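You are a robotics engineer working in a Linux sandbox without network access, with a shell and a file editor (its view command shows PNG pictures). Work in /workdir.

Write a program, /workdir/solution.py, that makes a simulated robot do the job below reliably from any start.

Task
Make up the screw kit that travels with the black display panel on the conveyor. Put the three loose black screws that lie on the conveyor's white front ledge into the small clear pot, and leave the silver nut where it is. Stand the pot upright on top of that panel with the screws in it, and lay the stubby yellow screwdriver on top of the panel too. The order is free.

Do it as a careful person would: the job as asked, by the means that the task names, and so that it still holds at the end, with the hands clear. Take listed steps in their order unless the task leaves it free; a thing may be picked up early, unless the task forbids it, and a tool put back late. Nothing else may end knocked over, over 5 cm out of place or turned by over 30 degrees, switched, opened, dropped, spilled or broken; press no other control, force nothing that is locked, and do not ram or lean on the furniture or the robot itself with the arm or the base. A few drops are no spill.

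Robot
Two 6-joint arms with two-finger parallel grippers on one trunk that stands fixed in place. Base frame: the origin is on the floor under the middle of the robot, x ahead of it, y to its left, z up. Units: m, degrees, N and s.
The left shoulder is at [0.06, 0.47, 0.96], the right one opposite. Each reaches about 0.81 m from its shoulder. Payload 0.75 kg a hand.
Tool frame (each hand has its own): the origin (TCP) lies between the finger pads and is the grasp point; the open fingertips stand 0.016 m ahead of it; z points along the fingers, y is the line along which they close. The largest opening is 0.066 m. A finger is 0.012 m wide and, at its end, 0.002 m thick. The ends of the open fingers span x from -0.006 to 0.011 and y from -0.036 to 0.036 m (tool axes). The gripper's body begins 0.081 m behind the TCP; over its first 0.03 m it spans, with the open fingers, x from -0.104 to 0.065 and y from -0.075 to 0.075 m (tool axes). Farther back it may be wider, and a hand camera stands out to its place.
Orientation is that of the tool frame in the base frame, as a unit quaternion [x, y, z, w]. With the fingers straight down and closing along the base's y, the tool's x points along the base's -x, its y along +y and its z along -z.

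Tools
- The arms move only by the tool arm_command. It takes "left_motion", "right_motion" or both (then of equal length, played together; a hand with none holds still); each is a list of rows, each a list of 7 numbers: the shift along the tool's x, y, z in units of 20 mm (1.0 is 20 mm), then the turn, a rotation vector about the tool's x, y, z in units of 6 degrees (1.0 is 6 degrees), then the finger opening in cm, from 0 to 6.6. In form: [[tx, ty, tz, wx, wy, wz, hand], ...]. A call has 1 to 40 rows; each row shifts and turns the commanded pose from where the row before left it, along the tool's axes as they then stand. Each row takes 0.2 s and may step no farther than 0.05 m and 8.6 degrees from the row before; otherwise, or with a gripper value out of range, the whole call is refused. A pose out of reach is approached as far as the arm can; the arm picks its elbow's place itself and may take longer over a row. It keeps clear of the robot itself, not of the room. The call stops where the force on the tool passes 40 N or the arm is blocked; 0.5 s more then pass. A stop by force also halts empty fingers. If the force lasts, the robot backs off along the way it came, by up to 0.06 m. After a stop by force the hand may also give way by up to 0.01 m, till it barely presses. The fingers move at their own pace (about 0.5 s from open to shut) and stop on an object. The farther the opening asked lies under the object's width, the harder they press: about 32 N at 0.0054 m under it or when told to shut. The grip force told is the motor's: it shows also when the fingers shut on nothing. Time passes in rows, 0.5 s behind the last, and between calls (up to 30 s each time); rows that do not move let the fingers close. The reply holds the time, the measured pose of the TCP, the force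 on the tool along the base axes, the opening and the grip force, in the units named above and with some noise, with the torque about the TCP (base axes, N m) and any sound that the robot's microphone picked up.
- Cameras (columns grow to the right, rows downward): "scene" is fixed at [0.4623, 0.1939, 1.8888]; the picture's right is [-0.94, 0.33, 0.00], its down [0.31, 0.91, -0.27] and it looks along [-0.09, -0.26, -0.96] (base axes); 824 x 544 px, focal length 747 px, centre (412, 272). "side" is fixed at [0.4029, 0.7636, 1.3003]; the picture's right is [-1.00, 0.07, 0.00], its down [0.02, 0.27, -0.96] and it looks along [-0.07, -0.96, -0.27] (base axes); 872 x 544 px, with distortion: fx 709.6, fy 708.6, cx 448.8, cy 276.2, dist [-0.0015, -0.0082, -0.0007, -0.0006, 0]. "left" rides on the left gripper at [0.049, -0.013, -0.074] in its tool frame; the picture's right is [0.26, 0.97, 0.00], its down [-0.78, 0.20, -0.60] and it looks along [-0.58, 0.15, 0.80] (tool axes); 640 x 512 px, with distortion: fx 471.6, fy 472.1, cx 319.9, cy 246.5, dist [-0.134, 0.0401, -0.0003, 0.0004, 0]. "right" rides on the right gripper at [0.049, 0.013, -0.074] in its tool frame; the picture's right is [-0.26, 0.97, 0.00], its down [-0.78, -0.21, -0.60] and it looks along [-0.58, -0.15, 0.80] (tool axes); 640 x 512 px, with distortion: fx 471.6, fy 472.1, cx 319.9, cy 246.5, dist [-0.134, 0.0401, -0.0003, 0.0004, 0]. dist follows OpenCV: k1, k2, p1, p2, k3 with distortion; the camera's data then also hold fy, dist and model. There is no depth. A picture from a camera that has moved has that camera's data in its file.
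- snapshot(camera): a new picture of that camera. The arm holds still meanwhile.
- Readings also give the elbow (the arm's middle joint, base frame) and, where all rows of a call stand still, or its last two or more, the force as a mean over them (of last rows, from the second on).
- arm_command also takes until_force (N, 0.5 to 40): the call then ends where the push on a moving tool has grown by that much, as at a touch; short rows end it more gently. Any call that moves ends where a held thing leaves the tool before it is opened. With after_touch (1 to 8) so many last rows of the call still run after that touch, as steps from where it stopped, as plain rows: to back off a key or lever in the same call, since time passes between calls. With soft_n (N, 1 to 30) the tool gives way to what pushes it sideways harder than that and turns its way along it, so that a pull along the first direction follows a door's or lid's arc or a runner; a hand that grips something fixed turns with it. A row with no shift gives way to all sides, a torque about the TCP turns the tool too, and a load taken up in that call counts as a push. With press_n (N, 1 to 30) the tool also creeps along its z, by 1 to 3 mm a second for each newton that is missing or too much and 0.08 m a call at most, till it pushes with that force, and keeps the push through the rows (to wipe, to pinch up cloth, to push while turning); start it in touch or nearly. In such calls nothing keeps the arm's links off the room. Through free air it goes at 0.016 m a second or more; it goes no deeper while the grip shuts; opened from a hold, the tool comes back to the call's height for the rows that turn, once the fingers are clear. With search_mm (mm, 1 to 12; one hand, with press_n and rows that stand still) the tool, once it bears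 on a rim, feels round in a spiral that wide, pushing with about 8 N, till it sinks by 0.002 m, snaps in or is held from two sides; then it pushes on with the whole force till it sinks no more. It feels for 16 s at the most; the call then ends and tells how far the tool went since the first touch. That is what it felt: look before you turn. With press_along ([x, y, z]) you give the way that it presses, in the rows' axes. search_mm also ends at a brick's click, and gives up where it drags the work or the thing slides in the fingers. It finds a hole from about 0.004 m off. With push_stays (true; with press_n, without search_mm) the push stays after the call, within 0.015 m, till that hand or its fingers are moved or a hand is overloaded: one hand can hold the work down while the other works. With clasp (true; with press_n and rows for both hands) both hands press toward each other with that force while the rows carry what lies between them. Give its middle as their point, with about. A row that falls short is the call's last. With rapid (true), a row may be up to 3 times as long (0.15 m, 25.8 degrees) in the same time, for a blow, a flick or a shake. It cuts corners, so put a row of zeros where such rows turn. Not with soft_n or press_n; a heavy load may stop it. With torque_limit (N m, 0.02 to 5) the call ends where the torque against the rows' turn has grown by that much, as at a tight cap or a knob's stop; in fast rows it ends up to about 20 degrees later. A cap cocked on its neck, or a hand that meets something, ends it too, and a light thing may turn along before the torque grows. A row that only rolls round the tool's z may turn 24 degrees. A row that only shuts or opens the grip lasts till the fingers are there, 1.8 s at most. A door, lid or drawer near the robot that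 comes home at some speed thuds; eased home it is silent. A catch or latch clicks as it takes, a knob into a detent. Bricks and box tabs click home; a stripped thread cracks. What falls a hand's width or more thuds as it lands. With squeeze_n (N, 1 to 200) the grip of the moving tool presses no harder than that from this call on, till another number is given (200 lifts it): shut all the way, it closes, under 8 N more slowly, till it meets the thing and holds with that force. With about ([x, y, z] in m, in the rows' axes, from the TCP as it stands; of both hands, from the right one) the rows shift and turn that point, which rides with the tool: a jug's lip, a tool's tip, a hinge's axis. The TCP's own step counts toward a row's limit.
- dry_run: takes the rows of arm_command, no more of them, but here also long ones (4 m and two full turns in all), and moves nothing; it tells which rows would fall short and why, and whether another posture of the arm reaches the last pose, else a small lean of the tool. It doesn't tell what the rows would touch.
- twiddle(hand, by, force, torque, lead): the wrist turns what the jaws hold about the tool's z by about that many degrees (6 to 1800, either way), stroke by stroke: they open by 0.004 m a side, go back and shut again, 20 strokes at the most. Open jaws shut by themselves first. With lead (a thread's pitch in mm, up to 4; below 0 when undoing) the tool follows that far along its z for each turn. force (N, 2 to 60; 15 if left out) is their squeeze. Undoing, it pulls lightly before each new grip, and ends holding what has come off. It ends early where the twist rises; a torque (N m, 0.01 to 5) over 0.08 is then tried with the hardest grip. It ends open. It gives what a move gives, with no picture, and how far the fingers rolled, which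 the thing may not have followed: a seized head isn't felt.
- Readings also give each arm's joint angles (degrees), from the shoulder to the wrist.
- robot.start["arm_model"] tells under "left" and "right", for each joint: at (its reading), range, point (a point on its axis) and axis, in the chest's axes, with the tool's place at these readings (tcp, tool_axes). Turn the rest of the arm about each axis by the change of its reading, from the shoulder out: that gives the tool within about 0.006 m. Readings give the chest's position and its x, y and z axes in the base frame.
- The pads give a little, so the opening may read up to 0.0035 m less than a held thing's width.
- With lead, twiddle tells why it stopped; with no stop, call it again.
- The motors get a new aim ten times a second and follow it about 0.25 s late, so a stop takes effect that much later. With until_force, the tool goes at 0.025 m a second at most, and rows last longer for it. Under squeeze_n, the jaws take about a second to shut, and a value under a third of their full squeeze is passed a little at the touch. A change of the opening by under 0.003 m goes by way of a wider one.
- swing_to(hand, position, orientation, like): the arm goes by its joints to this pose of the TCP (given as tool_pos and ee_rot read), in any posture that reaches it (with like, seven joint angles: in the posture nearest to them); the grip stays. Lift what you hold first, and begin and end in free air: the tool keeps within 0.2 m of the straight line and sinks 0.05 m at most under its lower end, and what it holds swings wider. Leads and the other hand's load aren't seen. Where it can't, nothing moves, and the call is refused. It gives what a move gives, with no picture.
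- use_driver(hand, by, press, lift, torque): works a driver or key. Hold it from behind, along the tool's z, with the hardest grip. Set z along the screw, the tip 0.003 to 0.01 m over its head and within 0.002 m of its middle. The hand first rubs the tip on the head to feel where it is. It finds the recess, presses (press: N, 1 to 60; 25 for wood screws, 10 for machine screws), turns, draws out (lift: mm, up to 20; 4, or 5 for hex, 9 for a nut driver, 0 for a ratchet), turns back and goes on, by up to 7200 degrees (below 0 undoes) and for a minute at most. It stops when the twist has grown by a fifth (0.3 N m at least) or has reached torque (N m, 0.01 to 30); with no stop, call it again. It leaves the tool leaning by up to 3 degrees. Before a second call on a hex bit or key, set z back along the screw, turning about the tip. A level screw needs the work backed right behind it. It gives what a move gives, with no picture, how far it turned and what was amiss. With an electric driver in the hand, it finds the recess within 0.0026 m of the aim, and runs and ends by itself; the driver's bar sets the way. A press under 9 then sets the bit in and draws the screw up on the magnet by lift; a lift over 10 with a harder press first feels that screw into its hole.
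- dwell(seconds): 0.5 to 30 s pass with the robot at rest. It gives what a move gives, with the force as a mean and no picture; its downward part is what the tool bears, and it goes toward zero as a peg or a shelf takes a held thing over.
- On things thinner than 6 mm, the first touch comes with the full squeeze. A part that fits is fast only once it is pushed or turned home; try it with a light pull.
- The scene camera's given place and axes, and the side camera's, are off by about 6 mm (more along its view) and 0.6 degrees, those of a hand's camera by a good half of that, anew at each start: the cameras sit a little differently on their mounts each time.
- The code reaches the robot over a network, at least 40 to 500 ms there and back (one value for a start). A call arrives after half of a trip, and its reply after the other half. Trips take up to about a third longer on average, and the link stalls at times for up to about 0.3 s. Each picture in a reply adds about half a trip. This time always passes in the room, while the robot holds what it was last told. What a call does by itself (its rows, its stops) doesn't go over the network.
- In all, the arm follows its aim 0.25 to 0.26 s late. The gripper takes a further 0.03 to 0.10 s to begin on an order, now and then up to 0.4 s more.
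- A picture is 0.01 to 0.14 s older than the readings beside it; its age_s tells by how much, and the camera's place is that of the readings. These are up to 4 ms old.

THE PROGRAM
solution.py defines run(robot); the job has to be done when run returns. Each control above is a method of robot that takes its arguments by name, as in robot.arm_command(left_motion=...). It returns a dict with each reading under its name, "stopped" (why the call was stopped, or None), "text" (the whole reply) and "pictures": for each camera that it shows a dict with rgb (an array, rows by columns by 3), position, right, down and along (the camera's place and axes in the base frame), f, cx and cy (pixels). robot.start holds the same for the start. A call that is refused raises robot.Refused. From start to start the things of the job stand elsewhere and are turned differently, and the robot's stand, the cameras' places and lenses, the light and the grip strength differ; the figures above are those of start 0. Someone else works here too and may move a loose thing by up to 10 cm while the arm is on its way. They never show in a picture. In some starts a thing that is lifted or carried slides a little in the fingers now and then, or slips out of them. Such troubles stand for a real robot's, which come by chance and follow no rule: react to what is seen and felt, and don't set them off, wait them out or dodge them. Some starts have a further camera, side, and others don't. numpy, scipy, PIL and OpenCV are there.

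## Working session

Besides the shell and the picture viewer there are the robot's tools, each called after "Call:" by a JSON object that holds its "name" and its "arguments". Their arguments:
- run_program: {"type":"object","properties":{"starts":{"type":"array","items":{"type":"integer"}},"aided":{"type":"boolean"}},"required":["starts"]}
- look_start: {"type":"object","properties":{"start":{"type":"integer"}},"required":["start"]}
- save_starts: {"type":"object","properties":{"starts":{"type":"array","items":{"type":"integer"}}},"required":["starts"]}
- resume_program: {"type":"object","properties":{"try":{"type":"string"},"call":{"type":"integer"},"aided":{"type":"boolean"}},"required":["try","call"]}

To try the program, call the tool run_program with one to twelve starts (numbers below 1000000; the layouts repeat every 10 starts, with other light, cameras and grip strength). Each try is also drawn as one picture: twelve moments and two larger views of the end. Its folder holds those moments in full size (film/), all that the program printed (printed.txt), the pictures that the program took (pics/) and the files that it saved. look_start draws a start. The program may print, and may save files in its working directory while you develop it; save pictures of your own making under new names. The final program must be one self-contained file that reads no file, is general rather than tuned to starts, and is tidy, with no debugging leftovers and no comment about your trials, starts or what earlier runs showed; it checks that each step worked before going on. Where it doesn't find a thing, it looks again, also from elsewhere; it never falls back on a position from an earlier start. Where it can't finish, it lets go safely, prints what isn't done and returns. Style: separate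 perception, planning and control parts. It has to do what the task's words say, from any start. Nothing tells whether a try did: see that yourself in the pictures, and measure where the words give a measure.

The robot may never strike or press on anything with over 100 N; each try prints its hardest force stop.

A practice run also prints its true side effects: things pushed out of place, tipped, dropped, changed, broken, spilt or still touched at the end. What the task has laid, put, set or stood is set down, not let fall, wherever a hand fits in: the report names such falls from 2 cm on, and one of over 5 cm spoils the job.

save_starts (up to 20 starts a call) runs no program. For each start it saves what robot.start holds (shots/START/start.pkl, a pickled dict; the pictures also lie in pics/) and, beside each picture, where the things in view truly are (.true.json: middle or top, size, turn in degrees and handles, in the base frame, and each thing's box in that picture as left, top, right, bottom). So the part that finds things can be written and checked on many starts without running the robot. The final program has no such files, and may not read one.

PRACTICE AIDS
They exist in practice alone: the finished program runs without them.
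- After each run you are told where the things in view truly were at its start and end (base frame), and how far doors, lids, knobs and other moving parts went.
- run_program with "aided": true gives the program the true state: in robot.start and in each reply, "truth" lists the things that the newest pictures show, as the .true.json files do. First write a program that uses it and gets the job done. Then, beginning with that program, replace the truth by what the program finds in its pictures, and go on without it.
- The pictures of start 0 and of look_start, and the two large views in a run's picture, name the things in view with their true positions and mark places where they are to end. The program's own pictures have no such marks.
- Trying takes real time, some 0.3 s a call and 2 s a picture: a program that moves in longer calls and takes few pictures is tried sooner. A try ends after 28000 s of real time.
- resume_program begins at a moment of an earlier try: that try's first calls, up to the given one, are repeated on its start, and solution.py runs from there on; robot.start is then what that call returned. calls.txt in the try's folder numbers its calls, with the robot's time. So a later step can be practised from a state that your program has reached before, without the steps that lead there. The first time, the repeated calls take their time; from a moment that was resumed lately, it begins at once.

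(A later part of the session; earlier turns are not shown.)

Call:
{"name": "run_program", "arguments": {"starts": [100,101,102,103,104,105,106,107,108,109,110,116]}}

```text
start 100: the program ran to its end; ended at 432 s after 268 calls; force stops 0; side effects: none; picture: runs/013_start100/film.png
truly, at the start (base frame, m): black screw middle [0.373, -0.178, 0.903], turned -90.0 degrees; small pot middle [0.349, -0.094, 0.915], turned -158.0 degrees; black screw middle [0.373, -0.042, 0.903], turned -90.0 degrees; black screw middle [0.353, 0.032, 0.903], turned -90.0 degrees; display panel middle [0.562, -0.031, 1.011], turned -90.0 degrees; stubby screwdriver middle [0.357, 0.163, 0.916], turned -149.0 degrees; front panel screw middle [0.492, -0.076, 1.022], turned to 1440.0 degrees (shut 0.0, open 1440.0); conveyor roller middle [0.441, 0.46, 0.881], turned to 0.0 degrees (shut 0.0, open 360.0); conveyor roller middle [0.441, 0.511, 0.881], turned to 0.0 degrees (shut 0.0, open 360.0); conveyor roller middle [0.441, 0.41, 0.881], turned to 0.0 degrees (shut 0.0, open 360.0); conveyor roller middle [0.441, 0.562, 0.881], turned to 0.0 degrees (shut 0.0, open 360.0); conveyor roller middle [0.441, 0.359, 0.881], turned to 0.0 degrees (shut 0.0, open 360.0); steel nut middle [0.363, 0.27, 0.903], turned -90.0 degrees; conveyor roller middle [0.441, -0.149, 0.881], turned to 0.0 degrees (shut 0.0, open 360.0); conveyor roller middle [0.441, -0.098, 0.881], turned to 0.0 degrees (shut 0.0, open 360.0); conveyor roller middle [0.441, -0.2, 0.881], turned to 0.0 degrees (shut 0.0, open 360.0)
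truly, at the end (base frame, m): black screw middle [0.542, 0.049, 1.027], turned -7.0 degrees; small pot middle [0.538, 0.05, 1.035], turned -105.0 degrees; black screw middle [0.536, 0.053, 1.027], turned -13.0 degrees; black screw middle [0.532, 0.052, 1.032], turned -50.0 degrees; display panel middle [0.56, -0.032, 1.011], turned -90.0 degrees; stubby screwdriver middle [0.528, 0.142, 1.036], turned 169.0 degrees; conveyor roller middle [0.441, -0.454, 0.881], turned to 0.0 degrees (shut 0.0, open 360.0); conveyor roller middle [0.441, -0.505, 0.881], turned to 0.0 degrees (shut 0.0, open 360.0); conveyor roller middle [0.441, 0.46, 0.881], turned to 0.0 degrees (shut 0.0, open 360.0); conveyor roller middle [0.441, 0.511, 0.881], turned to 0.0 degrees (shut 0.0, open 360.0); conveyor roller middle [0.441, -0.403, 0.881], turned to 0.0 degrees (shut 0.0, open 360.0); conveyor roller middle [0.441, 0.41, 0.881], turned to 0.0 degrees (shut 0.0, open 360.0); conveyor roller middle [0.441, -0.556, 0.881], turned to -0.0 degrees (shut 0.0, open 360.0); conveyor roller middle [0.441, 0.562, 0.881], turned to 0.0 degrees (shut 0.0, open 360.0); conveyor roller middle [0.441, -0.352, 0.881], turned to 0.0 degrees (shut 0.0, open 360.0); steel nut middle [0.363, 0.27, 0.903], turned -90.0 degrees
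truly, parts that move: front panel screw turns from 0 (shut) to 1440 (open) degrees: 1440 at the start, 1440 to 1440 on the way, 1440 at the end; conveyor roller turns from 0 (shut) to 360 (open) degrees: 0 at the start, 0 to 0 on the way, 0 at the end; conveyor roller turns from 0 (shut) to 360 (open) degrees: 0 at the start, 0 to 0 on the way, 0 at the end; conveyor roller turns from 0 (shut) to 360 (open) degrees: 0 at the start, 0 to 0 on the way, 0 at the end; conveyor roller turns from 0 (shut) to 360 (open) degrees: 0 at the start, 0 to 0 on the way, 0 at the end; conveyor roller turns from 0 (shut) to 360 (open) degrees: 0 at the start, 0 to 0 on the way, 0 at the end; conveyor roller turns from 0 (shut) to 360 (open) degrees: 0 at the start, 0 to 2.5 on the way, 2.5 at the end; conveyor roller turns from 0 (shut) to 360 (open) degrees: 0 at the start, 0 to 2.5 on the way, 2.5 at the end
Done: the pot with the screws and the screwdriver are on the panel

start 101: the program ran to its end; ended at 253 s after 154 calls; force stops 0; side effects: none; picture: runs/013_start101/film.png
truly, at the start (base frame, m): black screw middle [0.323, -0.128, 0.903], turned -90.0 degrees; small pot middle [0.321, -0.043, 0.915], turned -31.0 degrees; black screw middle [0.323, 0.008, 0.903], turned -90.0 degrees; black screw middle [0.303, 0.082, 0.903], turned -90.0 degrees; display panel middle [0.512, 0.019, 1.011], turned -90.0 degrees; stubby screwdriver middle [0.31, 0.206, 0.916], turned 14.0 degrees; front panel screw middle [0.442, -0.026, 1.022], turned to 1440.0 degrees (shut 0.0, open 1440.0); conveyor roller middle [0.391, -0.455, 0.881], turned to 0.0 degrees (shut 0.0, open 360.0); conveyor roller middle [0.391, -0.506, 0.881], turned to -0.0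 degrees (shut 0.0, open 360.0); conveyor roller middle [0.391, -0.404, 0.881], turned to 0.0 degrees (shut 0.0, open 360.0); conveyor roller middle [0.391, 0.155, 0.881], turned to 0.0 degrees (shut 0.0, open 360.0); conveyor roller middle [0.391, 0.206, 0.881], turned to 0.0 degrees (shut 0.0, open 360.0); steel nut middle [0.313, 0.32, 0.903], turned -90.0 degrees; conveyor roller middle [0.391, -0.556, 0.881], turned to -0.0 degrees (shut 0.0, open 360.0); conveyor roller middle [0.391, 0.104, 0.881], turned to 0.0 degrees (shut 0.0, open 360.0); conveyor roller middle [0.391, 0.256, 0.881], turned to 0.0 degrees (shut 0.0, open 360.0)
truly, at the end (base frame, m): black screw middle [0.487, 0.166, 1.027], turned -71.0 degrees; small pot middle [0.488, 0.162, 1.035], turned -3.0 degrees; black screw middle [0.491, 0.159, 1.032], turned -77.0 degrees; black screw middle [0.491, 0.16, 1.027], turned 139.0 degrees; display panel middle [0.512, 0.017, 1.011], turned -90.0 degrees; stubby screwdriver middle [0.31, 0.206, 0.916], turned 14.0 degrees; steel nut middle [0.313, 0.32, 0.903], turned -90.0 degrees; conveyor roller middle [0.391, -0.455, 0.881], turned to 0.0 degrees (shut 0.0, open 360.0); conveyor roller middle [0.391, 0.46, 0.881], turned to 0.0 degrees (shut 0.0, open 360.0); conveyor roller middle [0.391, -0.506, 0.881], turned to -0.0 degrees (shut 0.0, open 360.0); conveyor roller middle [0.391, 0.51, 0.881], turned to 0.0 degrees (shut 0.0, open 360.0); conveyor roller middle [0.391, -0.404, 0.881], turned to 0.0 degrees (shut 0.0, open 360.0); conveyor roller middle [0.391, 0.409, 0.881], turned to 0.0 degrees (shut 0.0, open 360.0); conveyor roller middle [0.391, -0.556, 0.881], turned to -0.0 degrees (shut 0.0, open 360.0); conveyor roller middle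 [0.391, 0.358, 0.881], turned to 0.0 degrees (shut 0.0, open 360.0); conveyor roller middle [0.391, -0.353, 0.881], turned to 0.0 degrees (shut 0.0, open 360.0)
truly, parts that move: front panel screw turns from 0 (shut) to 1440 (open) degrees: 1440 at the start, 1440 to 1440 on the way, 1440 at the end; conveyor roller turns from 0 (shut) to 360 (open) degrees: 0 at the start, 0 to 0 on the way, 0 at the end; conveyor roller turns from 0 (shut) to 360 (open) degrees: -0 at the start, -0 to -0 on the way, -0 at the end; conveyor roller turns from 0 (shut) to 360 (open) degrees: 0 at the start, 0 to 0 on the way, 0 at the end; conveyor roller turns from 0 (shut) to 360 (open) degrees: 0 at the start, 0 to 0 on the way, 0 at the end; conveyor roller turns from 0 (shut) to 360 (open) degrees: 0 at the start, 0 to 0 on the way, 0 at the end; conveyor roller turns from 0 (shut) to 360 (open) degrees: -0 at the start, -0 to -0 on the way, -0 at the end; conveyor roller turns from 0 (shut) to 360 (open) degrees: 0 at the start, 0 to 3.5 on the way, 3.5 at the end
Done: the pot with the screws and the screwdriver are on the panel

start 102: the program ran to its end; ended at 296 s after 205 calls; force stops 0; side effects: none; picture: runs/013_start102/film.png
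truly, at the start (base frame, m): black screw middle [0.323, -0.078, 0.903], turned -90.0 degrees; small pot middle [0.332, -0.027, 0.915], turned -175.0 degrees; black screw middle [0.323, 0.058, 0.903], turned -90.0 degrees; black screw middle [0.303, 0.132, 0.903], turned -90.0 degrees; display panel middle [0.512, 0.069, 1.011], turned -90.0 degrees; stubby screwdriver middle [0.306, 0.263, 0.916], turned -148.0 degrees; front panel screw middle [0.442, 0.024, 1.022], turned to 1440.0 degrees (shut 0.0, open 1440.0); conveyor roller middle [0.391, -0.456, 0.881], turned to -0.0 degrees (shut 0.0, open 360.0); conveyor roller middle [0.391, -0.506, 0.881], turned to -0.0 degrees (shut 0.0, open 360.0); conveyor roller middle [0.391, -0.405, 0.881], turned to 0.0 degrees (shut 0.0, open 360.0); conveyor roller middle [0.391, -0.557, 0.881], turned to -0.0 degrees (shut 0.0, open 360.0); conveyor roller middle [0.391, 0.205, 0.881], turned to 0.0 degrees (shut 0.0, open 360.0); conveyor roller middle [0.391, 0.154, 0.881], turned to 0.0 degrees (shut 0.0, open 360.0); conveyor roller middle [0.391, 0.256, 0.881], turned to 0.0 degrees (shut 0.0, open 360.0); conveyor roller middle [0.391, -0.354, 0.881], turned to 0.0 degrees (shut 0.0, open 360.0); steel nut middle [0.313, 0.37, 0.903], turned -90.0 degrees
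truly, at the end (base frame, m): black screw middle [0.494, 0.143, 1.032], turned -23.0 degrees; small pot middle [0.493, 0.147, 1.035], turned -133.0 degrees; black screw middle [0.491, 0.151, 1.027], turned -60.0 degrees; black screw middle [0.495, 0.15, 1.031], turned 80.0 degrees; display panel middle [0.512, 0.069, 1.011], turned -90.0 degrees; stubby screwdriver middle [0.512, 0.228, 1.036], turned -177.0 degrees; steel nut middle [0.313, 0.37, 0.903], turned -90.0 degrees; conveyor roller middle [0.391, 0.459, 0.881], turned to 0.0 degrees (shut 0.0, open 360.0); conveyor roller middle [0.391, -0.456, 0.881], turned to -0.0 degrees (shut 0.0, open 360.0); conveyor roller middle [0.391, 0.51, 0.881], turned to 0.0 degrees (shut 0.0, open 360.0); conveyor roller middle [0.391, -0.506, 0.881], turned to -0.0 degrees (shut 0.0, open 360.0); conveyor roller middle [0.391, 0.408, 0.881], turned to 0.0 degrees (shut 0.0, open 360.0); conveyor roller middle [0.391, -0.405, 0.881], turned to 0.0 degrees (shut 0.0, open 360.0); conveyor roller middle [0.391, -0.557, 0.881], turned to -0.0 degrees (shut 0.0, open 360.0); conveyor roller middle [0.391, 0.56, 0.881], turned to 0.0 degrees (shut 0.0, open 360.0); conveyor roller middle [0.391, 0.357, 0.881], turned to 0.0 degrees (shut 0.0, open 360.0)
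truly, parts that move: front panel screw turns from 0 (shut) to 1440 (open) degrees: 1440 at the start, 1440 to 1440 on the way, 1440 at the end; conveyor roller turns from 0 (shut) to 360 (open) degrees: -0 at the start, -0 to -0 on the way, -0 at the end; conveyor roller turns from 0 (shut) to 360 (open) degrees: -0 at the start, -0 to -0 on the way, -0 at the end; conveyor roller turns from 0 (shut) to 360 (open) degrees: 0 at the start, 0 to 0 on the way, 0 at the end; conveyor roller turns from 0 (shut) to 360 (open) degrees: -0 at the start, -0 to -0 on the way, -0 at the end; conveyor roller turns from 0 (shut) to 360 (open) degrees: 0 at the start, -0.9 to 0 on the way, -0.9 at the end; conveyor roller turns from 0 (shut) to 360 (open) degrees: 0 at the start, -0.9 to 0 on the way, -0.9 at the end; conveyor roller turns from 0 (shut) to 360 (open) degrees: 0 at the start, 0 to 0 on the way, 0 at the end
Done: the pot with the screws and the screwdriver are on the panel

start 103: the program ran to its end; ended at 288 s after 187 calls; force stops 0; side effects: none; picture: runs/013_start103/film.png
truly, at the start (base frame, m): black screw middle [0.323, -0.128, 0.903], turned -90.0 degrees; small pot middle [0.305, -0.071, 0.915], turned -46.0 degrees; black screw middle [0.323, 0.008, 0.903], turned -90.0 degrees; black screw middle [0.303, 0.082, 0.903], turned -90.0 degrees; display panel middle [0.512, 0.019, 1.011], turned -90.0 degrees; stubby screwdriver middle [0.314, 0.254, 0.916], turned -155.0 degrees; front panel screw middle [0.442, -0.026, 1.022], turned to 1440.0 degrees (shut 0.0, open 1440.0); conveyor roller middle [0.391, -0.099, 0.881], turned to 0.0 degrees (shut 0.0, open 360.0); conveyor roller middle [0.391, 0.104, 0.881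], turned to 0.0 degrees (shut 0.0, open 360.0); conveyor roller middle [0.391, -0.15, 0.881], turned to 0.0 degrees (shut 0.0, open 360.0); conveyor roller middle [0.391, 0.053, 0.881], turned to 0.0 degrees (shut 0.0, open 360.0); conveyor roller middle [0.391, 0.155, 0.881], turned to 0.0 degrees (shut 0.0, open 360.0); conveyor roller middle [0.391, -0.048, 0.881], turned to 0.0 degrees (shut 0.0, open 360.0); conveyor roller middle [0.391, -0.201, 0.881], turned to 0.0 degrees (shut 0.0, open 360.0); conveyor roller middle [0.391, 0.002, 0.881], turned to 0.0 degrees (shut 0.0, open 360.0); conveyor roller middle [0.391, 0.206, 0.881], turned to 0.0 degrees (shut 0.0, open 360.0)
truly, at the end (base frame, m): black screw middle [0.492, 0.098, 1.032], turned 131.0 degrees; small pot middle [0.492, 0.101, 1.035], turned -11.0 degrees; black screw middle [0.491, 0.105, 1.027], turned -73.0 degrees; black screw middle [0.492, 0.098, 1.027], turned -70.0 degrees; display panel middle [0.512, 0.02, 1.011], turned -90.0 degrees; stubby screwdriver middle [0.496, 0.187, 1.036], turned 171.0 degrees; steel nut middle [0.313, 0.32, 0.903], turned -90.0 degrees; conveyor roller middle [0.391, -0.455, 0.881], turned to 0.0 degrees (shut 0.0, open 360.0); conveyor roller middle [0.391, -0.506, 0.881], turned to -0.0 degrees (shut 0.0, open 360.0); conveyor roller middle [0.391, 0.46, 0.881], turned to 0.0 degrees (shut 0.0, open 360.0); conveyor roller middle [0.391, 0.51, 0.881], turned to 0.0 degrees (shut 0.0, open 360.0); conveyor roller middle [0.391, -0.404, 0.881], turned to 0.0 degrees (shut 0.0, open 360.0); conveyor roller middle [0.391, 0.409, 0.881], turned to 0.0 degrees (shut 0.0, open 360.0); conveyor roller middle [0.391, -0.556, 0.881], turned to -0.0 degrees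 (shut 0.0, open 360.0); conveyor roller middle [0.391, 0.561, 0.881], turned to 0.0 degrees (shut 0.0, open 360.0); conveyor roller middle [0.391, -0.353, 0.881], turned to 0.0 degrees (shut 0.0, open 360.0)
truly, parts that move: front panel screw turns from 0 (shut) to 1440 (open) degrees: 1440 at the start, 1440 to 1440 on the way, 1440 at the end; conveyor roller turns from 0 (shut) to 360 (open) degrees: 0 at the start, -1.8 to 0 on the way, -1.8 at the end; conveyor roller turns from 0 (shut) to 360 (open) degrees: 0 at the start, -1.8 to 0 on the way, -1.8 at the end; conveyor roller turns from 0 (shut) to 360 (open) degrees: 0 at the start, 0 to 0 on the way, 0 at the end; conveyor roller turns from 0 (shut) to 360 (open) degrees: 0 at the start, -1.8 to 0 on the way, -1.8 at the end; conveyor roller turns from 0 (shut) to 360 (open) degrees: 0 at the start, -1.8 to 0 on the way, -1.8 at the end; conveyor roller turns from 0 (shut) to 360 (open) degrees: 0 at the start, -1.8 to 0 on the way, -1.8 at the end; conveyor roller turns from 0 (shut) to 360 (open) degrees: 0 at the start, 0 to 0 on the way, 0 at the end
Done: the pot with the screws and the screwdriver are on the panel

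start 104: the program ran to its end; ended at 283 s after 180 calls; force stops 0; side effects: none; picture: runs/013_start104/film.png
truly, at the start (base frame, m): black screw middle [0.323, -0.128, 0.903], turned -90.0 degrees; small pot middle [0.329, -0.034, 0.915], turned -95.0 degrees; black screw middle [0.323, 0.008, 0.903], turned -90.0 degrees; black screw middle [0.303, 0.082, 0.903], turned -90.0 degrees; display panel middle [0.512, 0.019, 1.011], turned -90.0 degrees; stubby screwdriver middle [0.305, 0.159, 0.916], turned 145.0 degrees; front panel screw middle [0.442, -0.026, 1.022], turned to 1440.0 degrees (shut 0.0, open 1440.0); conveyor roller middle [0.391, 0.155, 0.881], turned to 0.0 degrees (shut 0.0, open 360.0); conveyor roller middle [0.391, 0.206, 0.881], turned to 0.0 degrees (shut 0.0, open 360.0); steel nut middle [0.313, 0.32, 0.903], turned -90.0 degrees; conveyor roller middle [0.391, 0.104, 0.881], turned to 0.0 degrees (shut 0.0, open 360.0); conveyor roller middle [0.391, 0.256, 0.881], turned to 0.0 degrees (shut 0.0, open 360.0); conveyor roller middle [0.391, -0.099, 0.881], turned to 0.0 degrees (shut 0.0, open 360.0); conveyor roller middle [0.391, -0.048, 0.881], turned to 0.0 degrees (shut 0.0, open 360.0); conveyor roller middle [0.391, -0.15, 0.881], turned to 0.0 degrees (shut 0.0, open 360.0); conveyor roller middle [0.391, 0.053, 0.881], turned to 0.0 degrees (shut 0.0, open 360.0)
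truly, at the end (base frame, m): black screw middle [0.497, 0.098, 1.027], turned 174.0 degrees; small pot middle [0.492, 0.099, 1.035], turned -54.0 degrees; black screw middle [0.492, 0.096, 1.032], turned 115.0 degrees; black screw middle [0.493, 0.103, 1.03], turned 79.0 degrees; display panel middle [0.512, 0.019, 1.011], turned -90.0 degrees; stubby screwdriver middle [0.508, 0.184, 1.036], turned 173.0 degrees; conveyor roller middle [0.391, -0.455, 0.881], turned to 0.0 degrees (shut 0.0, open 360.0); steel nut middle [0.313, 0.32, 0.903], turned -90.0 degrees; conveyor roller middle [0.391, -0.506, 0.881], turned to -0.0 degrees (shut 0.0, open 360.0); conveyor roller middle [0.391, 0.46, 0.881], turned to 0.0 degrees (shut 0.0, open 360.0); conveyor roller middle [0.391, 0.51, 0.881], turned to 0.0 degrees (shut 0.0, open 360.0); conveyor roller middle [0.391, -0.404, 0.881], turned to 0.0 degrees (shut 0.0, open 360.0); conveyor roller middle [0.391, 0.409, 0.881], turned to 0.0 degrees (shut 0.0, open 360.0); conveyor roller middle [0.391, -0.556, 0.881], turned to -0.0 degrees (shut 0.0, open 360.0); conveyor roller middle [0.391, 0.561, 0.881], turned to 0.0 degrees (shut 0.0, open 360.0); conveyor roller middle [0.391, -0.353, 0.881], turned to 0.0 degrees (shut 0.0, open 360.0)
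truly, parts that move: front panel screw turns from 0 (shut) to 1440 (open) degrees: 1440 at the start, 1440 to 1440 on the way, 1440 at the end; conveyor roller turns from 0 (shut) to 360 (open) degrees: 0 at the start, 0 to 0 on the way, -0 at the end; conveyor roller turns from 0 (shut) to 360 (open) degrees: 0 at the start, 0 to 0 on the way, 0 at the end; conveyor roller turns from 0 (shut) to 360 (open) degrees: 0 at the start, 0 to 0 on the way, -0 at the end; conveyor roller turns from 0 (shut) to 360 (open) degrees: 0 at the start, 0 to 0 on the way, 0 at the end; conveyor roller turns from 0 (shut) to 360 (open) degrees: 0 at the start, 0 to 0 on the way, 0 at the end; conveyor roller turns from 0 (shut) to 360 (open) degrees: 0 at the start, 0 to 0 on the way, -0 at the end; conveyor roller turns from 0 (shut) to 360 (open) degrees: 0 at the start, 0 to 0 on the way, 0 at the end
Done: the pot with the screws and the screwdriver are on the panel

start 105: the program ran to its end; ended at 294 s after 195 calls; force stops 0; side effects: none; picture: runs/013_start105/film.png
truly, at the start (base frame, m): black screw middle [0.373, -0.078, 0.903], turned -90.0 degrees; small pot middle [0.363, 0.006, 0.915], turned 40.0 degrees; black screw middle [0.373, 0.058, 0.903], turned -90.0 degrees; black screw middle [0.353, 0.132, 0.903], turned -90.0 degrees; display panel middle [0.562, 0.069, 1.011], turned -90.0 degrees; stubby screwdriver middle [0.339, 0.258, 0.916], turned -151.0 degrees; front panel screw middle [0.492, 0.024, 1.022], turned to 1440.0 degrees (shut 0.0, open 1440.0); conveyor roller middle [0.441, -0.456, 0.881], turned to -0.0 degrees (shut 0.0, open 360.0); conveyor roller middle [0.441, -0.506, 0.881], turned to -0.0 degrees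 (shut 0.0, open 360.0); conveyor roller middle [0.441, -0.405, 0.881], turned to 0.0 degrees (shut 0.0, open 360.0); conveyor roller middle [0.441, -0.557, 0.881], turned to -0.0 degrees (shut 0.0, open 360.0); conveyor roller middle [0.441, 0.205, 0.881], turned to 0.0 degrees (shut 0.0, open 360.0); steel nut middle [0.363, 0.37, 0.903], turned -90.0 degrees; conveyor roller middle [0.441, -0.354, 0.881], turned to 0.0 degrees (shut 0.0, open 360.0); conveyor roller middle [0.441, 0.154, 0.881], turned to 0.0 degrees (shut 0.0, open 360.0); conveyor roller middle [0.441, 0.256, 0.881], turned to 0.0 degrees (shut 0.0, open 360.0)
truly, at the end (base frame, m): black screw middle [0.544, 0.157, 1.03], turned -107.0 degrees; small pot middle [0.544, 0.151, 1.035], turned 51.0 degrees; black screw middle [0.545, 0.146, 1.027], turned -78.0 degrees; black screw middle [0.546, 0.153, 1.027], turned -106.0 degrees; display panel middle [0.564, 0.073, 1.011], turned -90.0 degrees; stubby screwdriver middle [0.543, 0.228, 1.036], turned -169.0 degrees; steel nut middle [0.363, 0.37, 0.903], turned -90.0 degrees; conveyor roller middle [0.441, -0.456, 0.881], turned to -0.0 degrees (shut 0.0, open 360.0); conveyor roller middle [0.441, -0.506, 0.881], turned to -0.0 degrees (shut 0.0, open 360.0); conveyor roller middle [0.441, 0.459, 0.881], turned to 0.0 degrees (shut 0.0, open 360.0); conveyor roller middle [0.441, -0.405, 0.881], turned to 0.0 degrees (shut 0.0, open 360.0); conveyor roller middle [0.441, 0.51, 0.881], turned to 0.0 degrees (shut 0.0, open 360.0); conveyor roller middle [0.441, 0.408, 0.881], turned to 0.0 degrees (shut 0.0, open 360.0); conveyor roller middle [0.441, -0.557, 0.881], turned to -0.0 degrees (shut 0.0, open 360.0); conveyor roller middle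 [0.441, 0.56, 0.881], turned to 0.0 degrees (shut 0.0, open 360.0); conveyor roller middle [0.441, -0.354, 0.881], turned to 0.0 degrees (shut 0.0, open 360.0)
truly, parts that move: front panel screw turns from 0 (shut) to 1440 (open) degrees: 1440 at the start, 1440 to 1440 on the way, 1440 at the end; conveyor roller turns from 0 (shut) to 360 (open) degrees: -0 at the start, -0 to -0 on the way, -0 at the end; conveyor roller turns from 0 (shut) to 360 (open) degrees: -0 at the start, -0 to -0 on the way, -0 at the end; conveyor roller turns from 0 (shut) to 360 (open) degrees: 0 at the start, 0 to 0 on the way, 0 at the end; conveyor roller turns from 0 (shut) to 360 (open) degrees: -0 at the start, -0 to -0 on the way, -0 at the end; conveyor roller turns from 0 (shut) to 360 (open) degrees: 0 at the start, -5.7 to 0 on the way, -5.7 at the end; conveyor roller turns from 0 (shut) to 360 (open) degrees: 0 at the start, 0 to 0 on the way, 0 at the end; conveyor roller turns from 0 (shut) to 360 (open) degrees: 0 at the start, -5.7 to 0 on the way, -5.5 at the end
Done: the pot with the screws and the screwdriver are on the panel

start 106: the program ran to its end; ended at 394 s after 247 calls; force stops 0; side effects: none; picture: runs/013_start106/film.png
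truly, at the start (base frame, m): black screw middle [0.373, -0.178, 0.903], turned -90.0 degrees; small pot middle [0.374, -0.108, 0.915], turned -23.0 degrees; black screw middle [0.373, -0.042, 0.903], turned -90.0 degrees; black screw middle [0.353, 0.032, 0.903], turned -90.0 degrees; display panel middle [0.562, -0.031, 1.011], turned -90.0 degrees; stubby screwdriver middle [0.354, 0.101, 0.916], turned 138.0 degrees; front panel screw middle [0.492, -0.076, 1.022], turned to 1440.0 degrees (shut 0.0, open 1440.0); conveyor roller middle [0.441, 0.46, 0.881], turned to 0.0 degrees (shut 0.0, open 360.0); conveyor roller middle [0.441, 0.511, 0.881], turned to 0.0 degrees (shut 0.0, open 360.0); conveyor roller middle [0.441, 0.41, 0.881], turned to 0.0 degrees (shut 0.0, open 360.0); conveyor roller middle [0.441, 0.562, 0.881], turned to 0.0 degrees (shut 0.0, open 360.0); steel nut middle [0.363, 0.27, 0.903], turned -90.0 degrees; conveyor roller middle [0.441, 0.359, 0.881], turned to 0.0 degrees (shut 0.0, open 360.0); conveyor roller middle [0.441, -0.149, 0.881], turned to 0.0 degrees (shut 0.0, open 360.0); conveyor roller middle [0.441, -0.098, 0.881], turned to 0.0 degrees (shut 0.0, open 360.0); conveyor roller middle [0.441, 0.613, 0.881], turned to 0.0 degrees (shut 0.0, open 360.0)
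truly, at the end (base frame, m): black screw middle [0.537, 0.044, 1.027], turned -85.0 degrees; small pot middle [0.538, 0.047, 1.035], turned -9.0 degrees; black screw middle [0.536, 0.047, 1.031], turned -125.0 degrees; black screw middle [0.543, 0.051, 1.03], turned 72.0 degrees; display panel middle [0.562, -0.032, 1.011], turned -90.0 degrees; stubby screwdriver middle [0.556, 0.137, 1.036], turned 164.0 degrees; conveyor roller middle [0.441, -0.454, 0.881], turned to 0.0 degrees (shut 0.0, open 360.0); conveyor roller middle [0.441, -0.505, 0.881], turned to 0.0 degrees (shut 0.0, open 360.0); conveyor roller middle [0.441, 0.46, 0.881], turned to 0.0 degrees (shut 0.0, open 360.0); conveyor roller middle [0.441, 0.511, 0.881], turned to 0.0 degrees (shut 0.0, open 360.0); conveyor roller middle [0.441, -0.403, 0.881], turned to 0.0 degrees (shut 0.0, open 360.0); conveyor roller middle [0.441, 0.41, 0.881], turned to 0.0 degrees (shut 0.0, open 360.0); conveyor roller middle [0.441, -0.556, 0.881], turned to -0.0 degrees (shut 0.0, open 360.0); conveyor roller middle [0.441, 0.562, 0.881], turned to 0.0 degrees (shut 0.0, open 360.0); steel nut middle [0.363, 0.27, 0.903], turned -90.0 degrees; conveyor roller middle [0.441, -0.352, 0.881], turned to 0.0 degrees (shut 0.0, open 360.0)
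truly, parts that move: front panel screw turns from 0 (shut) to 1440 (open) degrees: 1440 at the start, 1440 to 1440 on the way, 1440 at the end; conveyor roller turns from 0 (shut) to 360 (open) degrees: 0 at the start, 0 to 0 on the way, 0 at the end; conveyor roller turns from 0 (shut) to 360 (open) degrees: 0 at the start, 0 to 0 on the way, 0 at the end; conveyor roller turns from 0 (shut) to 360 (open) degrees: 0 at the start, 0 to 0 on the way, 0 at the end; conveyor roller turns from 0 (shut) to 360 (open) degrees: 0 at the start, 0 to 0 on the way, 0 at the end; conveyor roller turns from 0 (shut) to 360 (open) degrees: 0 at the start, 0 to 0 on the way, 0 at the end; conveyor roller turns from 0 (shut) to 360 (open) degrees: 0 at the start, 0 to 0 on the way, 0 at the end; conveyor roller turns from 0 (shut) to 360 (open) degrees: 0 at the start, 0 to 1.5 on the way, 1.5 at the end
Done: the pot with the screws and the screwdriver are on the panel

start 107: the program ran to its end; ended at 334 s after 205 calls; force stops 0; side effects: none; picture: runs/013_start107/film.png
truly, at the start (base frame, m): black screw middle [0.323, -0.128, 0.903], turned -90.0 degrees; small pot middle [0.301, -0.051, 0.915], turned 133.0 degrees; black screw middle [0.323, 0.008, 0.903], turned -90.0 degrees; black screw middle [0.303, 0.082, 0.903], turned -90.0 degrees; display panel middle [0.512, 0.019, 1.011], turned -90.0 degrees; stubby screwdriver middle [0.295, 0.247, 0.916], turned 48.0 degrees; front panel screw middle [0.442, -0.026, 1.022], turned to 1440.0 degrees (shut 0.0, open 1440.0); conveyor roller middle [0.391, 0.104, 0.881], turned to 0.0 degrees (shut 0.0, open 360.0); conveyor roller middle [0.391, -0.099, 0.881], turned to 0.0 degrees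 (shut 0.0, open 360.0); conveyor roller middle [0.391, 0.155, 0.881], turned to 0.0 degrees (shut 0.0, open 360.0); conveyor roller middle [0.391, -0.15, 0.881], turned to 0.0 degrees (shut 0.0, open 360.0); conveyor roller middle [0.391, 0.053, 0.881], turned to 0.0 degrees (shut 0.0, open 360.0); conveyor roller middle [0.391, -0.048, 0.881], turned to 0.0 degrees (shut 0.0, open 360.0); conveyor roller middle [0.391, 0.206, 0.881], turned to 0.0 degrees (shut 0.0, open 360.0); conveyor roller middle [0.391, -0.201, 0.881], turned to 0.0 degrees (shut 0.0, open 360.0); conveyor roller middle [0.391, 0.002, 0.881], turned to 0.0 degrees (shut 0.0, open 360.0)
truly, at the end (base frame, m): black screw middle [0.488, 0.073, 1.027], turned -87.0 degrees; small pot middle [0.49, 0.072, 1.035], turned 139.0 degrees; black screw middle [0.492, 0.067, 1.034], turned -70.0 degrees; black screw middle [0.492, 0.073, 1.031], turned -173.0 degrees; display panel middle [0.512, 0.019, 1.011], turned -90.0 degrees; stubby screwdriver middle [0.513, 0.146, 1.036], turned -14.0 degrees; steel nut middle [0.313, 0.32, 0.903], turned -90.0 degrees; conveyor roller middle [0.391, -0.455, 0.881], turned to 0.0 degrees (shut 0.0, open 360.0); conveyor roller middle [0.391, -0.506, 0.881], turned to -0.0 degrees (shut 0.0, open 360.0); conveyor roller middle [0.391, 0.46, 0.881], turned to 0.0 degrees (shut 0.0, open 360.0); conveyor roller middle [0.391, -0.404, 0.881], turned to 0.0 degrees (shut 0.0, open 360.0); conveyor roller middle [0.391, 0.51, 0.881], turned to 0.0 degrees (shut 0.0, open 360.0); conveyor roller middle [0.391, 0.409, 0.881], turned to 0.0 degrees (shut 0.0, open 360.0); conveyor roller middle [0.391, -0.556, 0.881], turned to -0.0 degrees (shut 0.0, open 360.0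); conveyor roller middle [0.391, 0.561, 0.881], turned to 0.0 degrees (shut 0.0, open 360.0); conveyor roller middle [0.391, -0.353, 0.881], turned to 0.0 degrees (shut 0.0, open 360.0)
truly, parts that move: front panel screw turns from 0 (shut) to 1440 (open) degrees: 1440 at the start, 1440 to 1440 on the way, 1440 at the end; conveyor roller turns from 0 (shut) to 360 (open) degrees: 0 at the start, -2.5 to 1.7 on the way, 1.6 at the end; conveyor roller turns from 0 (shut) to 360 (open) degrees: 0 at the start, -2.5 to 1.7 on the way, 1.6 at the end; conveyor roller turns from 0 (shut) to 360 (open) degrees: 0 at the start, -2.5 to 0 on the way, -2.5 at the end; conveyor roller turns from 0 (shut) to 360 (open) degrees: 0 at the start, -2.5 to 0 on the way, -2.5 at the end; conveyor roller turns from 0 (shut) to 360 (open) degrees: 0 at the start, -2.5 to 1.7 on the way, 1.6 at the end; conveyor roller turns from 0 (shut) to 360 (open) degrees: 0 at the start, -2.5 to 1.7 on the way, 1.6 at the end; conveyor roller turns from 0 (shut) to 360 (open) degrees: 0 at the start, 0 to 0 on the way, 0 at the end
Done: the pot with the screws and the screwdriver are on the panel

start 108: the program ran to its end; ended at 333 s after 188 calls; force stops 0; side effects: none; picture: runs/013_start108/film.png
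truly, at the start (base frame, m): black screw middle [0.323, -0.078, 0.903], turned -90.0 degrees; small pot middle [0.303, -0.029, 0.915], turned 135.0 degrees; black screw middle [0.323, 0.058, 0.903], turned -90.0 degrees; black screw middle [0.303, 0.132, 0.903], turned -90.0 degrees; display panel middle [0.512, 0.069, 1.011], turned -90.0 degrees; stubby screwdriver middle [0.294, 0.232, 0.916], turned 30.0 degrees; front panel screw middle [0.442, 0.024, 1.022], turned to 1440.0 degrees (shut 0.0, open 1440.0); conveyor roller middle [0.391, -0.456, 0.881], turned to -0.0 degrees (shut 0.0, open 360.0); conveyor roller middle [0.391, -0.506, 0.881], turned to -0.0 degrees (shut 0.0, open 360.0); conveyor roller middle [0.391, -0.405, 0.881], turned to 0.0 degrees (shut 0.0, open 360.0); conveyor roller middle [0.391, 0.205, 0.881], turned to 0.0 degrees (shut 0.0, open 360.0); conveyor roller middle [0.391, -0.557, 0.881], turned to -0.0 degrees (shut 0.0, open 360.0); conveyor roller middle [0.391, 0.154, 0.881], turned to 0.0 degrees (shut 0.0, open 360.0); conveyor roller middle [0.391, 0.256, 0.881], turned to 0.0 degrees (shut 0.0, open 360.0); conveyor roller middle [0.391, -0.354, 0.881], turned to 0.0 degrees (shut 0.0, open 360.0); conveyor roller middle [0.391, 0.103, 0.881], turned to 0.0 degrees (shut 0.0, open 360.0)
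truly, at the end (base frame, m): black screw middle [0.488, 0.149, 1.027], turned 154.0 degrees; small pot middle [0.487, 0.152, 1.035], turned 166.0 degrees; black screw middle [0.485, 0.151, 1.031], turned 90.0 degrees; black screw middle [0.488, 0.158, 1.029], turned 20.0 degrees; display panel middle [0.512, 0.069, 1.011], turned -90.0 degrees; stubby screwdriver middle [0.49, 0.239, 1.036], turned 17.0 degrees; steel nut middle [0.313, 0.37, 0.903], turned -90.0 degrees; conveyor roller middle [0.391, 0.459, 0.881], turned to 0.0 degrees (shut 0.0, open 360.0); conveyor roller middle [0.391, 0.51, 0.881], turned to 0.0 degrees (shut 0.0, open 360.0); conveyor roller middle [0.391, -0.456, 0.881], turned to -0.0 degrees (shut 0.0, open 360.0); conveyor roller middle [0.391, -0.506, 0.881], turned to -0.0 degrees (shut 0.0, open 360.0); conveyor roller middle [0.391, 0.408, 0.881], turned to 0.0 degrees (shut 0.0, open 360.0); conveyor roller middle [0.391, -0.405, 0.881], turned to 0.0 degrees (shut 0.0, open 360.0); conveyor roller middle [0.391, 0.56, 0.881], turned to 0.0 degrees (shut 0.0, open 360.0); conveyor roller middle [0.391, 0.357, 0.881], turned to 0.0 degrees (shut 0.0, open 360.0); conveyor roller middle [0.391, -0.354, 0.881], turned to 0.0 degrees (shut 0.0, open 360.0)
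truly, parts that move: front panel screw turns from 0 (shut) to 1440 (open) degrees: 1440 at the start, 1440 to 1440 on the way, 1440 at the end; conveyor roller turns from 0 (shut) to 360 (open) degrees: -0 at the start, -0 to -0 on the way, -0 at the end; conveyor roller turns from 0 (shut) to 360 (open) degrees: -0 at the start, -0 to -0 on the way, -0 at the end; conveyor roller turns from 0 (shut) to 360 (open) degrees: 0 at the start, 0 to 0 on the way, 0 at the end; conveyor roller turns from 0 (shut) to 360 (open) degrees: 0 at the start, 0 to 0 on the way, 0 at the end; conveyor roller turns from 0 (shut) to 360 (open) degrees: -0 at the start, -0 to -0 on the way, -0 at the end; conveyor roller turns from 0 (shut) to 360 (open) degrees: 0 at the start, 0 to 0 on the way, 0 at the end; conveyor roller turns from 0 (shut) to 360 (open) degrees: 0 at the start, 0 to 0 on the way, 0 at the end
Done: the pot with the screws and the screwdriver are on the panel

start 109: the program ran to its end; ended at 365 s after 199 calls; force stops 0; side effects: none; picture: runs/013_start109/film.png
truly, at the start (base frame, m): black screw middle [0.323, -0.178, 0.903], turned -90.0 degrees; small pot middle [0.306, -0.095, 0.915], turned 26.0 degrees; black screw middle [0.323, -0.042, 0.903], turned -90.0 degrees; black screw middle [0.303, 0.032, 0.903], turned -90.0 degrees; display panel middle [0.512, -0.031, 1.011], turned -90.0 degrees; stubby screwdriver middle [0.283, 0.133, 0.916], turned -126.0 degrees; front panel screw middle [0.442, -0.076, 1.022], turned to 1440.0 degrees (shut 0.0, open 1440.0); conveyor roller middle [0.391, 0.105, 0.881], turned to 0.0 degrees (shut 0.0, open 360.0); conveyor roller middle [0.391, 0.054, 0.881], turned to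 0.0 degrees (shut 0.0, open 360.0); conveyor roller middle [0.391, 0.156, 0.881], turned to 0.0 degrees (shut 0.0, open 360.0); steel nut middle [0.313, 0.27, 0.903], turned -90.0 degrees; conveyor roller middle [0.391, 0.003, 0.881], turned to 0.0 degrees (shut 0.0, open 360.0); conveyor roller middle [0.391, -0.149, 0.881], turned to 0.0 degrees (shut 0.0, open 360.0); conveyor roller middle [0.391, -0.098, 0.881], turned to 0.0 degrees (shut 0.0, open 360.0); conveyor roller middle [0.391, 0.206, 0.881], turned to 0.0 degrees (shut 0.0, open 360.0); conveyor roller middle [0.391, -0.2, 0.881], turned to 0.0 degrees (shut 0.0, open 360.0)
truly, at the end (base frame, m): black screw middle [0.488, 0.046, 1.027], turned -52.0 degrees; small pot middle [0.49, 0.047, 1.035], turned 56.0 degrees; black screw middle [0.489, 0.053, 1.03], turned 115.0 degrees; black screw middle [0.493, 0.047, 1.031], turned 129.0 degrees; display panel middle [0.512, -0.031, 1.011], turned -90.0 degrees; stubby screwdriver middle [0.481, 0.132, 1.036], turned 174.0 degrees; conveyor roller middle [0.391, -0.454, 0.881], turned to 0.0 degrees (shut 0.0, open 360.0); conveyor roller middle [0.391, -0.505, 0.881], turned to 0.0 degrees (shut 0.0, open 360.0); conveyor roller middle [0.391, 0.46, 0.881], turned to 0.0 degrees (shut 0.0, open 360.0); conveyor roller middle [0.391, 0.511, 0.881], turned to 0.0 degrees (shut 0.0, open 360.0); conveyor roller middle [0.391, -0.403, 0.881], turned to 0.0 degrees (shut 0.0, open 360.0); conveyor roller middle [0.391, 0.41, 0.881], turned to 0.0 degrees (shut 0.0, open 360.0); conveyor roller middle [0.391, -0.556, 0.881], turned to -0.0 degrees (shut 0.0, open 360.0); conveyor roller middle [0.391, 0.562, 0.881], turned to 0.0 degrees (shut 0.0, open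 360.0); conveyor roller middle [0.391, -0.352, 0.881], turned to 0.0 degrees (shut 0.0, open 360.0); conveyor roller middle [0.391, 0.359, 0.881], turned to 0.0 degrees (shut 0.0, open 360.0)
truly, parts that move: front panel screw turns from 0 (shut) to 1440 (open) degrees: 1440 at the start, 1440 to 1440 on the way, 1440 at the end; conveyor roller turns from 0 (shut) to 360 (open) degrees: 0 at the start, -0.1 to 0 on the way, -0.1 at the end; conveyor roller turns from 0 (shut) to 360 (open) degrees: 0 at the start, -0.3 to 0 on the way, -0.3 at the end; conveyor roller turns from 0 (shut) to 360 (open) degrees: 0 at the start, 0 to 0 on the way, 0 at the end; conveyor roller turns from 0 (shut) to 360 (open) degrees: 0 at the start, -0.3 to 0 on the way, -0.3 at the end; conveyor roller turns from 0 (shut) to 360 (open) degrees: 0 at the start, -0.1 to 0 on the way, -0.1 at the end; conveyor roller turns from 0 (shut) to 360 (open) degrees: 0 at the start, -0.3 to 0 on the way, -0.3 at the end; conveyor roller turns from 0 (shut) to 360 (open) degrees: 0 at the start, 0 to 0 on the way, 0 at the end
Done: the pot with the screws and the screwdriver are on the panel

start 110: the program ran to its end; ended at 798 s after 488 calls; force stops 0; side effects: none; picture: runs/013_start110/film.png
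truly, at the start (base frame, m): black screw middle [0.373, -0.178, 0.903], turned -90.0 degrees; small pot middle [0.349, -0.094, 0.915], turned -158.0 degrees; black screw middle [0.373, -0.042, 0.903], turned -90.0 degrees; black screw middle [0.353, 0.032, 0.903], turned -90.0 degrees; display panel middle [0.562, -0.031, 1.011], turned -90.0 degrees; stubby screwdriver middle [0.357, 0.163, 0.916], turned -148.0 degrees; front panel screw middle [0.492, -0.076, 1.022], turned to 1440.0 degrees (shut 0.0, open 1440.0); conveyor roller middle [0.441, -0.2, 0.881], turned to 0.0 degrees (shut 0.0, open 360.0); conveyor roller middle [0.441, -0.149, 0.881], turned to 0.0 degrees (shut 0.0, open 360.0); conveyor roller middle [0.441, -0.251, 0.881], turned to 0.0 degrees (shut 0.0, open 360.0); conveyor roller middle [0.441, -0.098, 0.881], turned to 0.0 degrees (shut 0.0, open 360.0); conveyor roller middle [0.441, 0.105, 0.881], turned to 0.0 degrees (shut 0.0, open 360.0); conveyor roller middle [0.441, 0.054, 0.881], turned to 0.0 degrees (shut 0.0, open 360.0); steel nut middle [0.363, 0.27, 0.903], turned -90.0 degrees; conveyor roller middle [0.441, 0.156, 0.881], turned to 0.0 degrees (shut 0.0, open 360.0); conveyor roller middle [0.441, 0.003, 0.881], turned to 0.0 degrees (shut 0.0, open 360.0)
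truly, at the end (base frame, m): black screw middle [0.323, 0.039, 0.912], turned -41.0 degrees; small pot middle [0.322, 0.043, 0.915], turned -155.0 degrees; black screw middle [0.322, 0.047, 0.907], turned 73.0 degrees; black screw middle [0.326, 0.046, 0.911], turned 168.0 degrees; display panel middle [0.562, -0.031, 1.011], turned -90.0 degrees; stubby screwdriver middle [0.54, 0.145, 1.036], turned 162.0 degrees; conveyor roller middle [0.441, -0.454, 0.881], turned to 0.0 degrees (shut 0.0, open 360.0); conveyor roller middle [0.441, -0.505, 0.881], turned to 0.0 degrees (shut 0.0, open 360.0); conveyor roller middle [0.441, 0.46, 0.881], turned to 0.0 degrees (shut 0.0, open 360.0); conveyor roller middle [0.441, 0.511, 0.881], turned to 0.0 degrees (shut 0.0, open 360.0); conveyor roller middle [0.441, -0.403, 0.881], turned to 0.0 degrees (shut 0.0, open 360.0); conveyor roller middle [0.441, 0.41, 0.881], turned to 0.0 degrees (shut 0.0, open 360.0); conveyor roller middle [0.441, -0.556, 0.881], turned to -0.0 degrees (shut 0.0, open 360.0); conveyor roller middle [0.441, 0.562, 0.881], turned to 0.0 degrees (shut 0.0, open 360.0); steel nut middle [0.363, 0.27, 0.903], turned -90.0 degrees; conveyor roller middle [0.441, -0.352, 0.881], turned to 0.0 degrees (shut 0.0, open 360.0)
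truly, parts that move: front panel screw turns from 0 (shut) to 1440 (open) degrees: 1440 at the start, 1440 to 1440 on the way, 1440 at the end; conveyor roller turns from 0 (shut) to 360 (open) degrees: 0 at the start, 0 to 0.1 on the way, 0.1 at the end; conveyor roller turns from 0 (shut) to 360 (open) degrees: 0 at the start, 0 to 0.1 on the way, 0.1 at the end; conveyor roller turns from 0 (shut) to 360 (open) degrees: 0 at the start, 0 to 0 on the way, 0 at the end; conveyor roller turns from 0 (shut) to 360 (open) degrees: 0 at the start, 0 to 0.1 on the way, 0.1 at the end; conveyor roller turns from 0 (shut) to 360 (open) degrees: 0 at the start, 0 to 0.1 on the way, 0.1 at the end; conveyor roller turns from 0 (shut) to 360 (open) degrees: 0 at the start, 0 to 0.1 on the way, 0.1 at the end; conveyor roller turns from 0 (shut) to 360 (open) degrees: 0 at the start, 0 to 0 on the way, 0 at the end
Not done: the pot is not on the panel

start 116: the program ran to its end; ended at 448 s after 243 calls; force stops 0; side effects: none; picture: runs/013_start116/film.png
truly, at the start (base frame, m): black screw middle [0.373, -0.178, 0.903], turned -90.0 degrees; small pot middle [0.374, -0.108, 0.915], turned -23.0 degrees; black screw middle [0.373, -0.042, 0.903], turned -90.0 degrees; black screw middle [0.353, 0.032, 0.903], turned -90.0 degrees; display panel middle [0.562, -0.031, 1.011], turned -90.0 degrees; stubby screwdriver middle [0.354, 0.101, 0.916], turned 138.0 degrees; front panel screw middle [0.492, -0.076, 1.022], turned to 1440.0 degrees (shut 0.0, open 1440.0); conveyor roller middle [0.441, 0.46, 0.881], turned to 0.0 degrees (shut 0.0, open 360.0); conveyor roller middle [0.441, 0.511, 0.881], turned to 0.0 degrees (shut 0.0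, open 360.0); conveyor roller middle [0.441, 0.41, 0.881], turned to 0.0 degrees (shut 0.0, open 360.0); conveyor roller middle [0.441, 0.562, 0.881], turned to 0.0 degrees (shut 0.0, open 360.0); steel nut middle [0.363, 0.27, 0.903], turned -90.0 degrees; conveyor roller middle [0.441, 0.359, 0.881], turned to 0.0 degrees (shut 0.0, open 360.0); conveyor roller middle [0.441, -0.149, 0.881], turned to 0.0 degrees (shut 0.0, open 360.0); conveyor roller middle [0.441, -0.098, 0.881], turned to 0.0 degrees (shut 0.0, open 360.0); conveyor roller middle [0.441, 0.613, 0.881], turned to 0.0 degrees (shut 0.0, open 360.0)
truly, at the end (base frame, m): black screw middle [0.541, 0.049, 1.027], turned -78.0 degrees; small pot middle [0.543, 0.05, 1.035], turned -1.0 degrees; black screw middle [0.543, 0.055, 1.033], turned -134.0 degrees; black screw middle [0.546, 0.051, 1.031], turned -81.0 degrees; display panel middle [0.561, -0.031, 1.011], turned -90.0 degrees; stubby screwdriver middle [0.552, 0.136, 1.036], turned 168.0 degrees; conveyor roller middle [0.441, -0.454, 0.881], turned to 0.0 degrees (shut 0.0, open 360.0); conveyor roller middle [0.441, -0.505, 0.881], turned to 0.0 degrees (shut 0.0, open 360.0); conveyor roller middle [0.441, -0.403, 0.881], turned to 0.0 degrees (shut 0.0, open 360.0); conveyor roller middle [0.441, -0.556, 0.881], turned to -0.0 degrees (shut 0.0, open 360.0); steel nut middle [0.363, 0.27, 0.903], turned -90.0 degrees; conveyor roller middle [0.441, -0.352, 0.881], turned to 0.0 degrees (shut 0.0, open 360.0); conveyor roller middle [0.441, -0.606, 0.881], turned to -0.0 degrees (shut 0.0, open 360.0); conveyor roller middle [0.441, -0.302, 0.881], turned to 0.0 degrees (shut 0.0, open 360.0); conveyor roller middle [0.441, 0.308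, 0.881], turned to 0.0 degrees (shut 0.0, open 360.0); conveyor roller middle [0.441, -0.657, 0.881], turned to -0.0 degrees (shut 0.0, open 360.0)
truly, parts that move: front panel screw turns from 0 (shut) to 1440 (open) degrees: 1440 at the start, 1440 to 1440 on the way, 1440 at the end; conveyor roller turns from 0 (shut) to 360 (open) degrees: 0 at the start, 0 to 0 on the way, 0 at the end; conveyor roller turns from 0 (shut) to 360 (open) degrees: 0 at the start, 0 to 0 on the way, 0 at the end; conveyor roller turns from 0 (shut) to 360 (open) degrees: 0 at the start, 0 to 0 on the way, 0 at the end; conveyor roller turns from 0 (shut) to 360 (open) degrees: 0 at the start, 0 to 0 on the way, 0 at the end; conveyor roller turns from 0 (shut) to 360 (open) degrees: 0 at the start, 0 to 0 on the way, 0 at the end; conveyor roller turns from 0 (shut) to 360 (open) degrees: 0 at the start, 0 to 0 on the way, -0 at the end; conveyor roller turns from 0 (shut) to 360 (open) degrees: 0 at the start, 0 to 0.1 on the way, 0.1 at the end
Setback: the screwdriver is not seen where it was
Done: the pot with the screws and the screwdriver are on the panel
```

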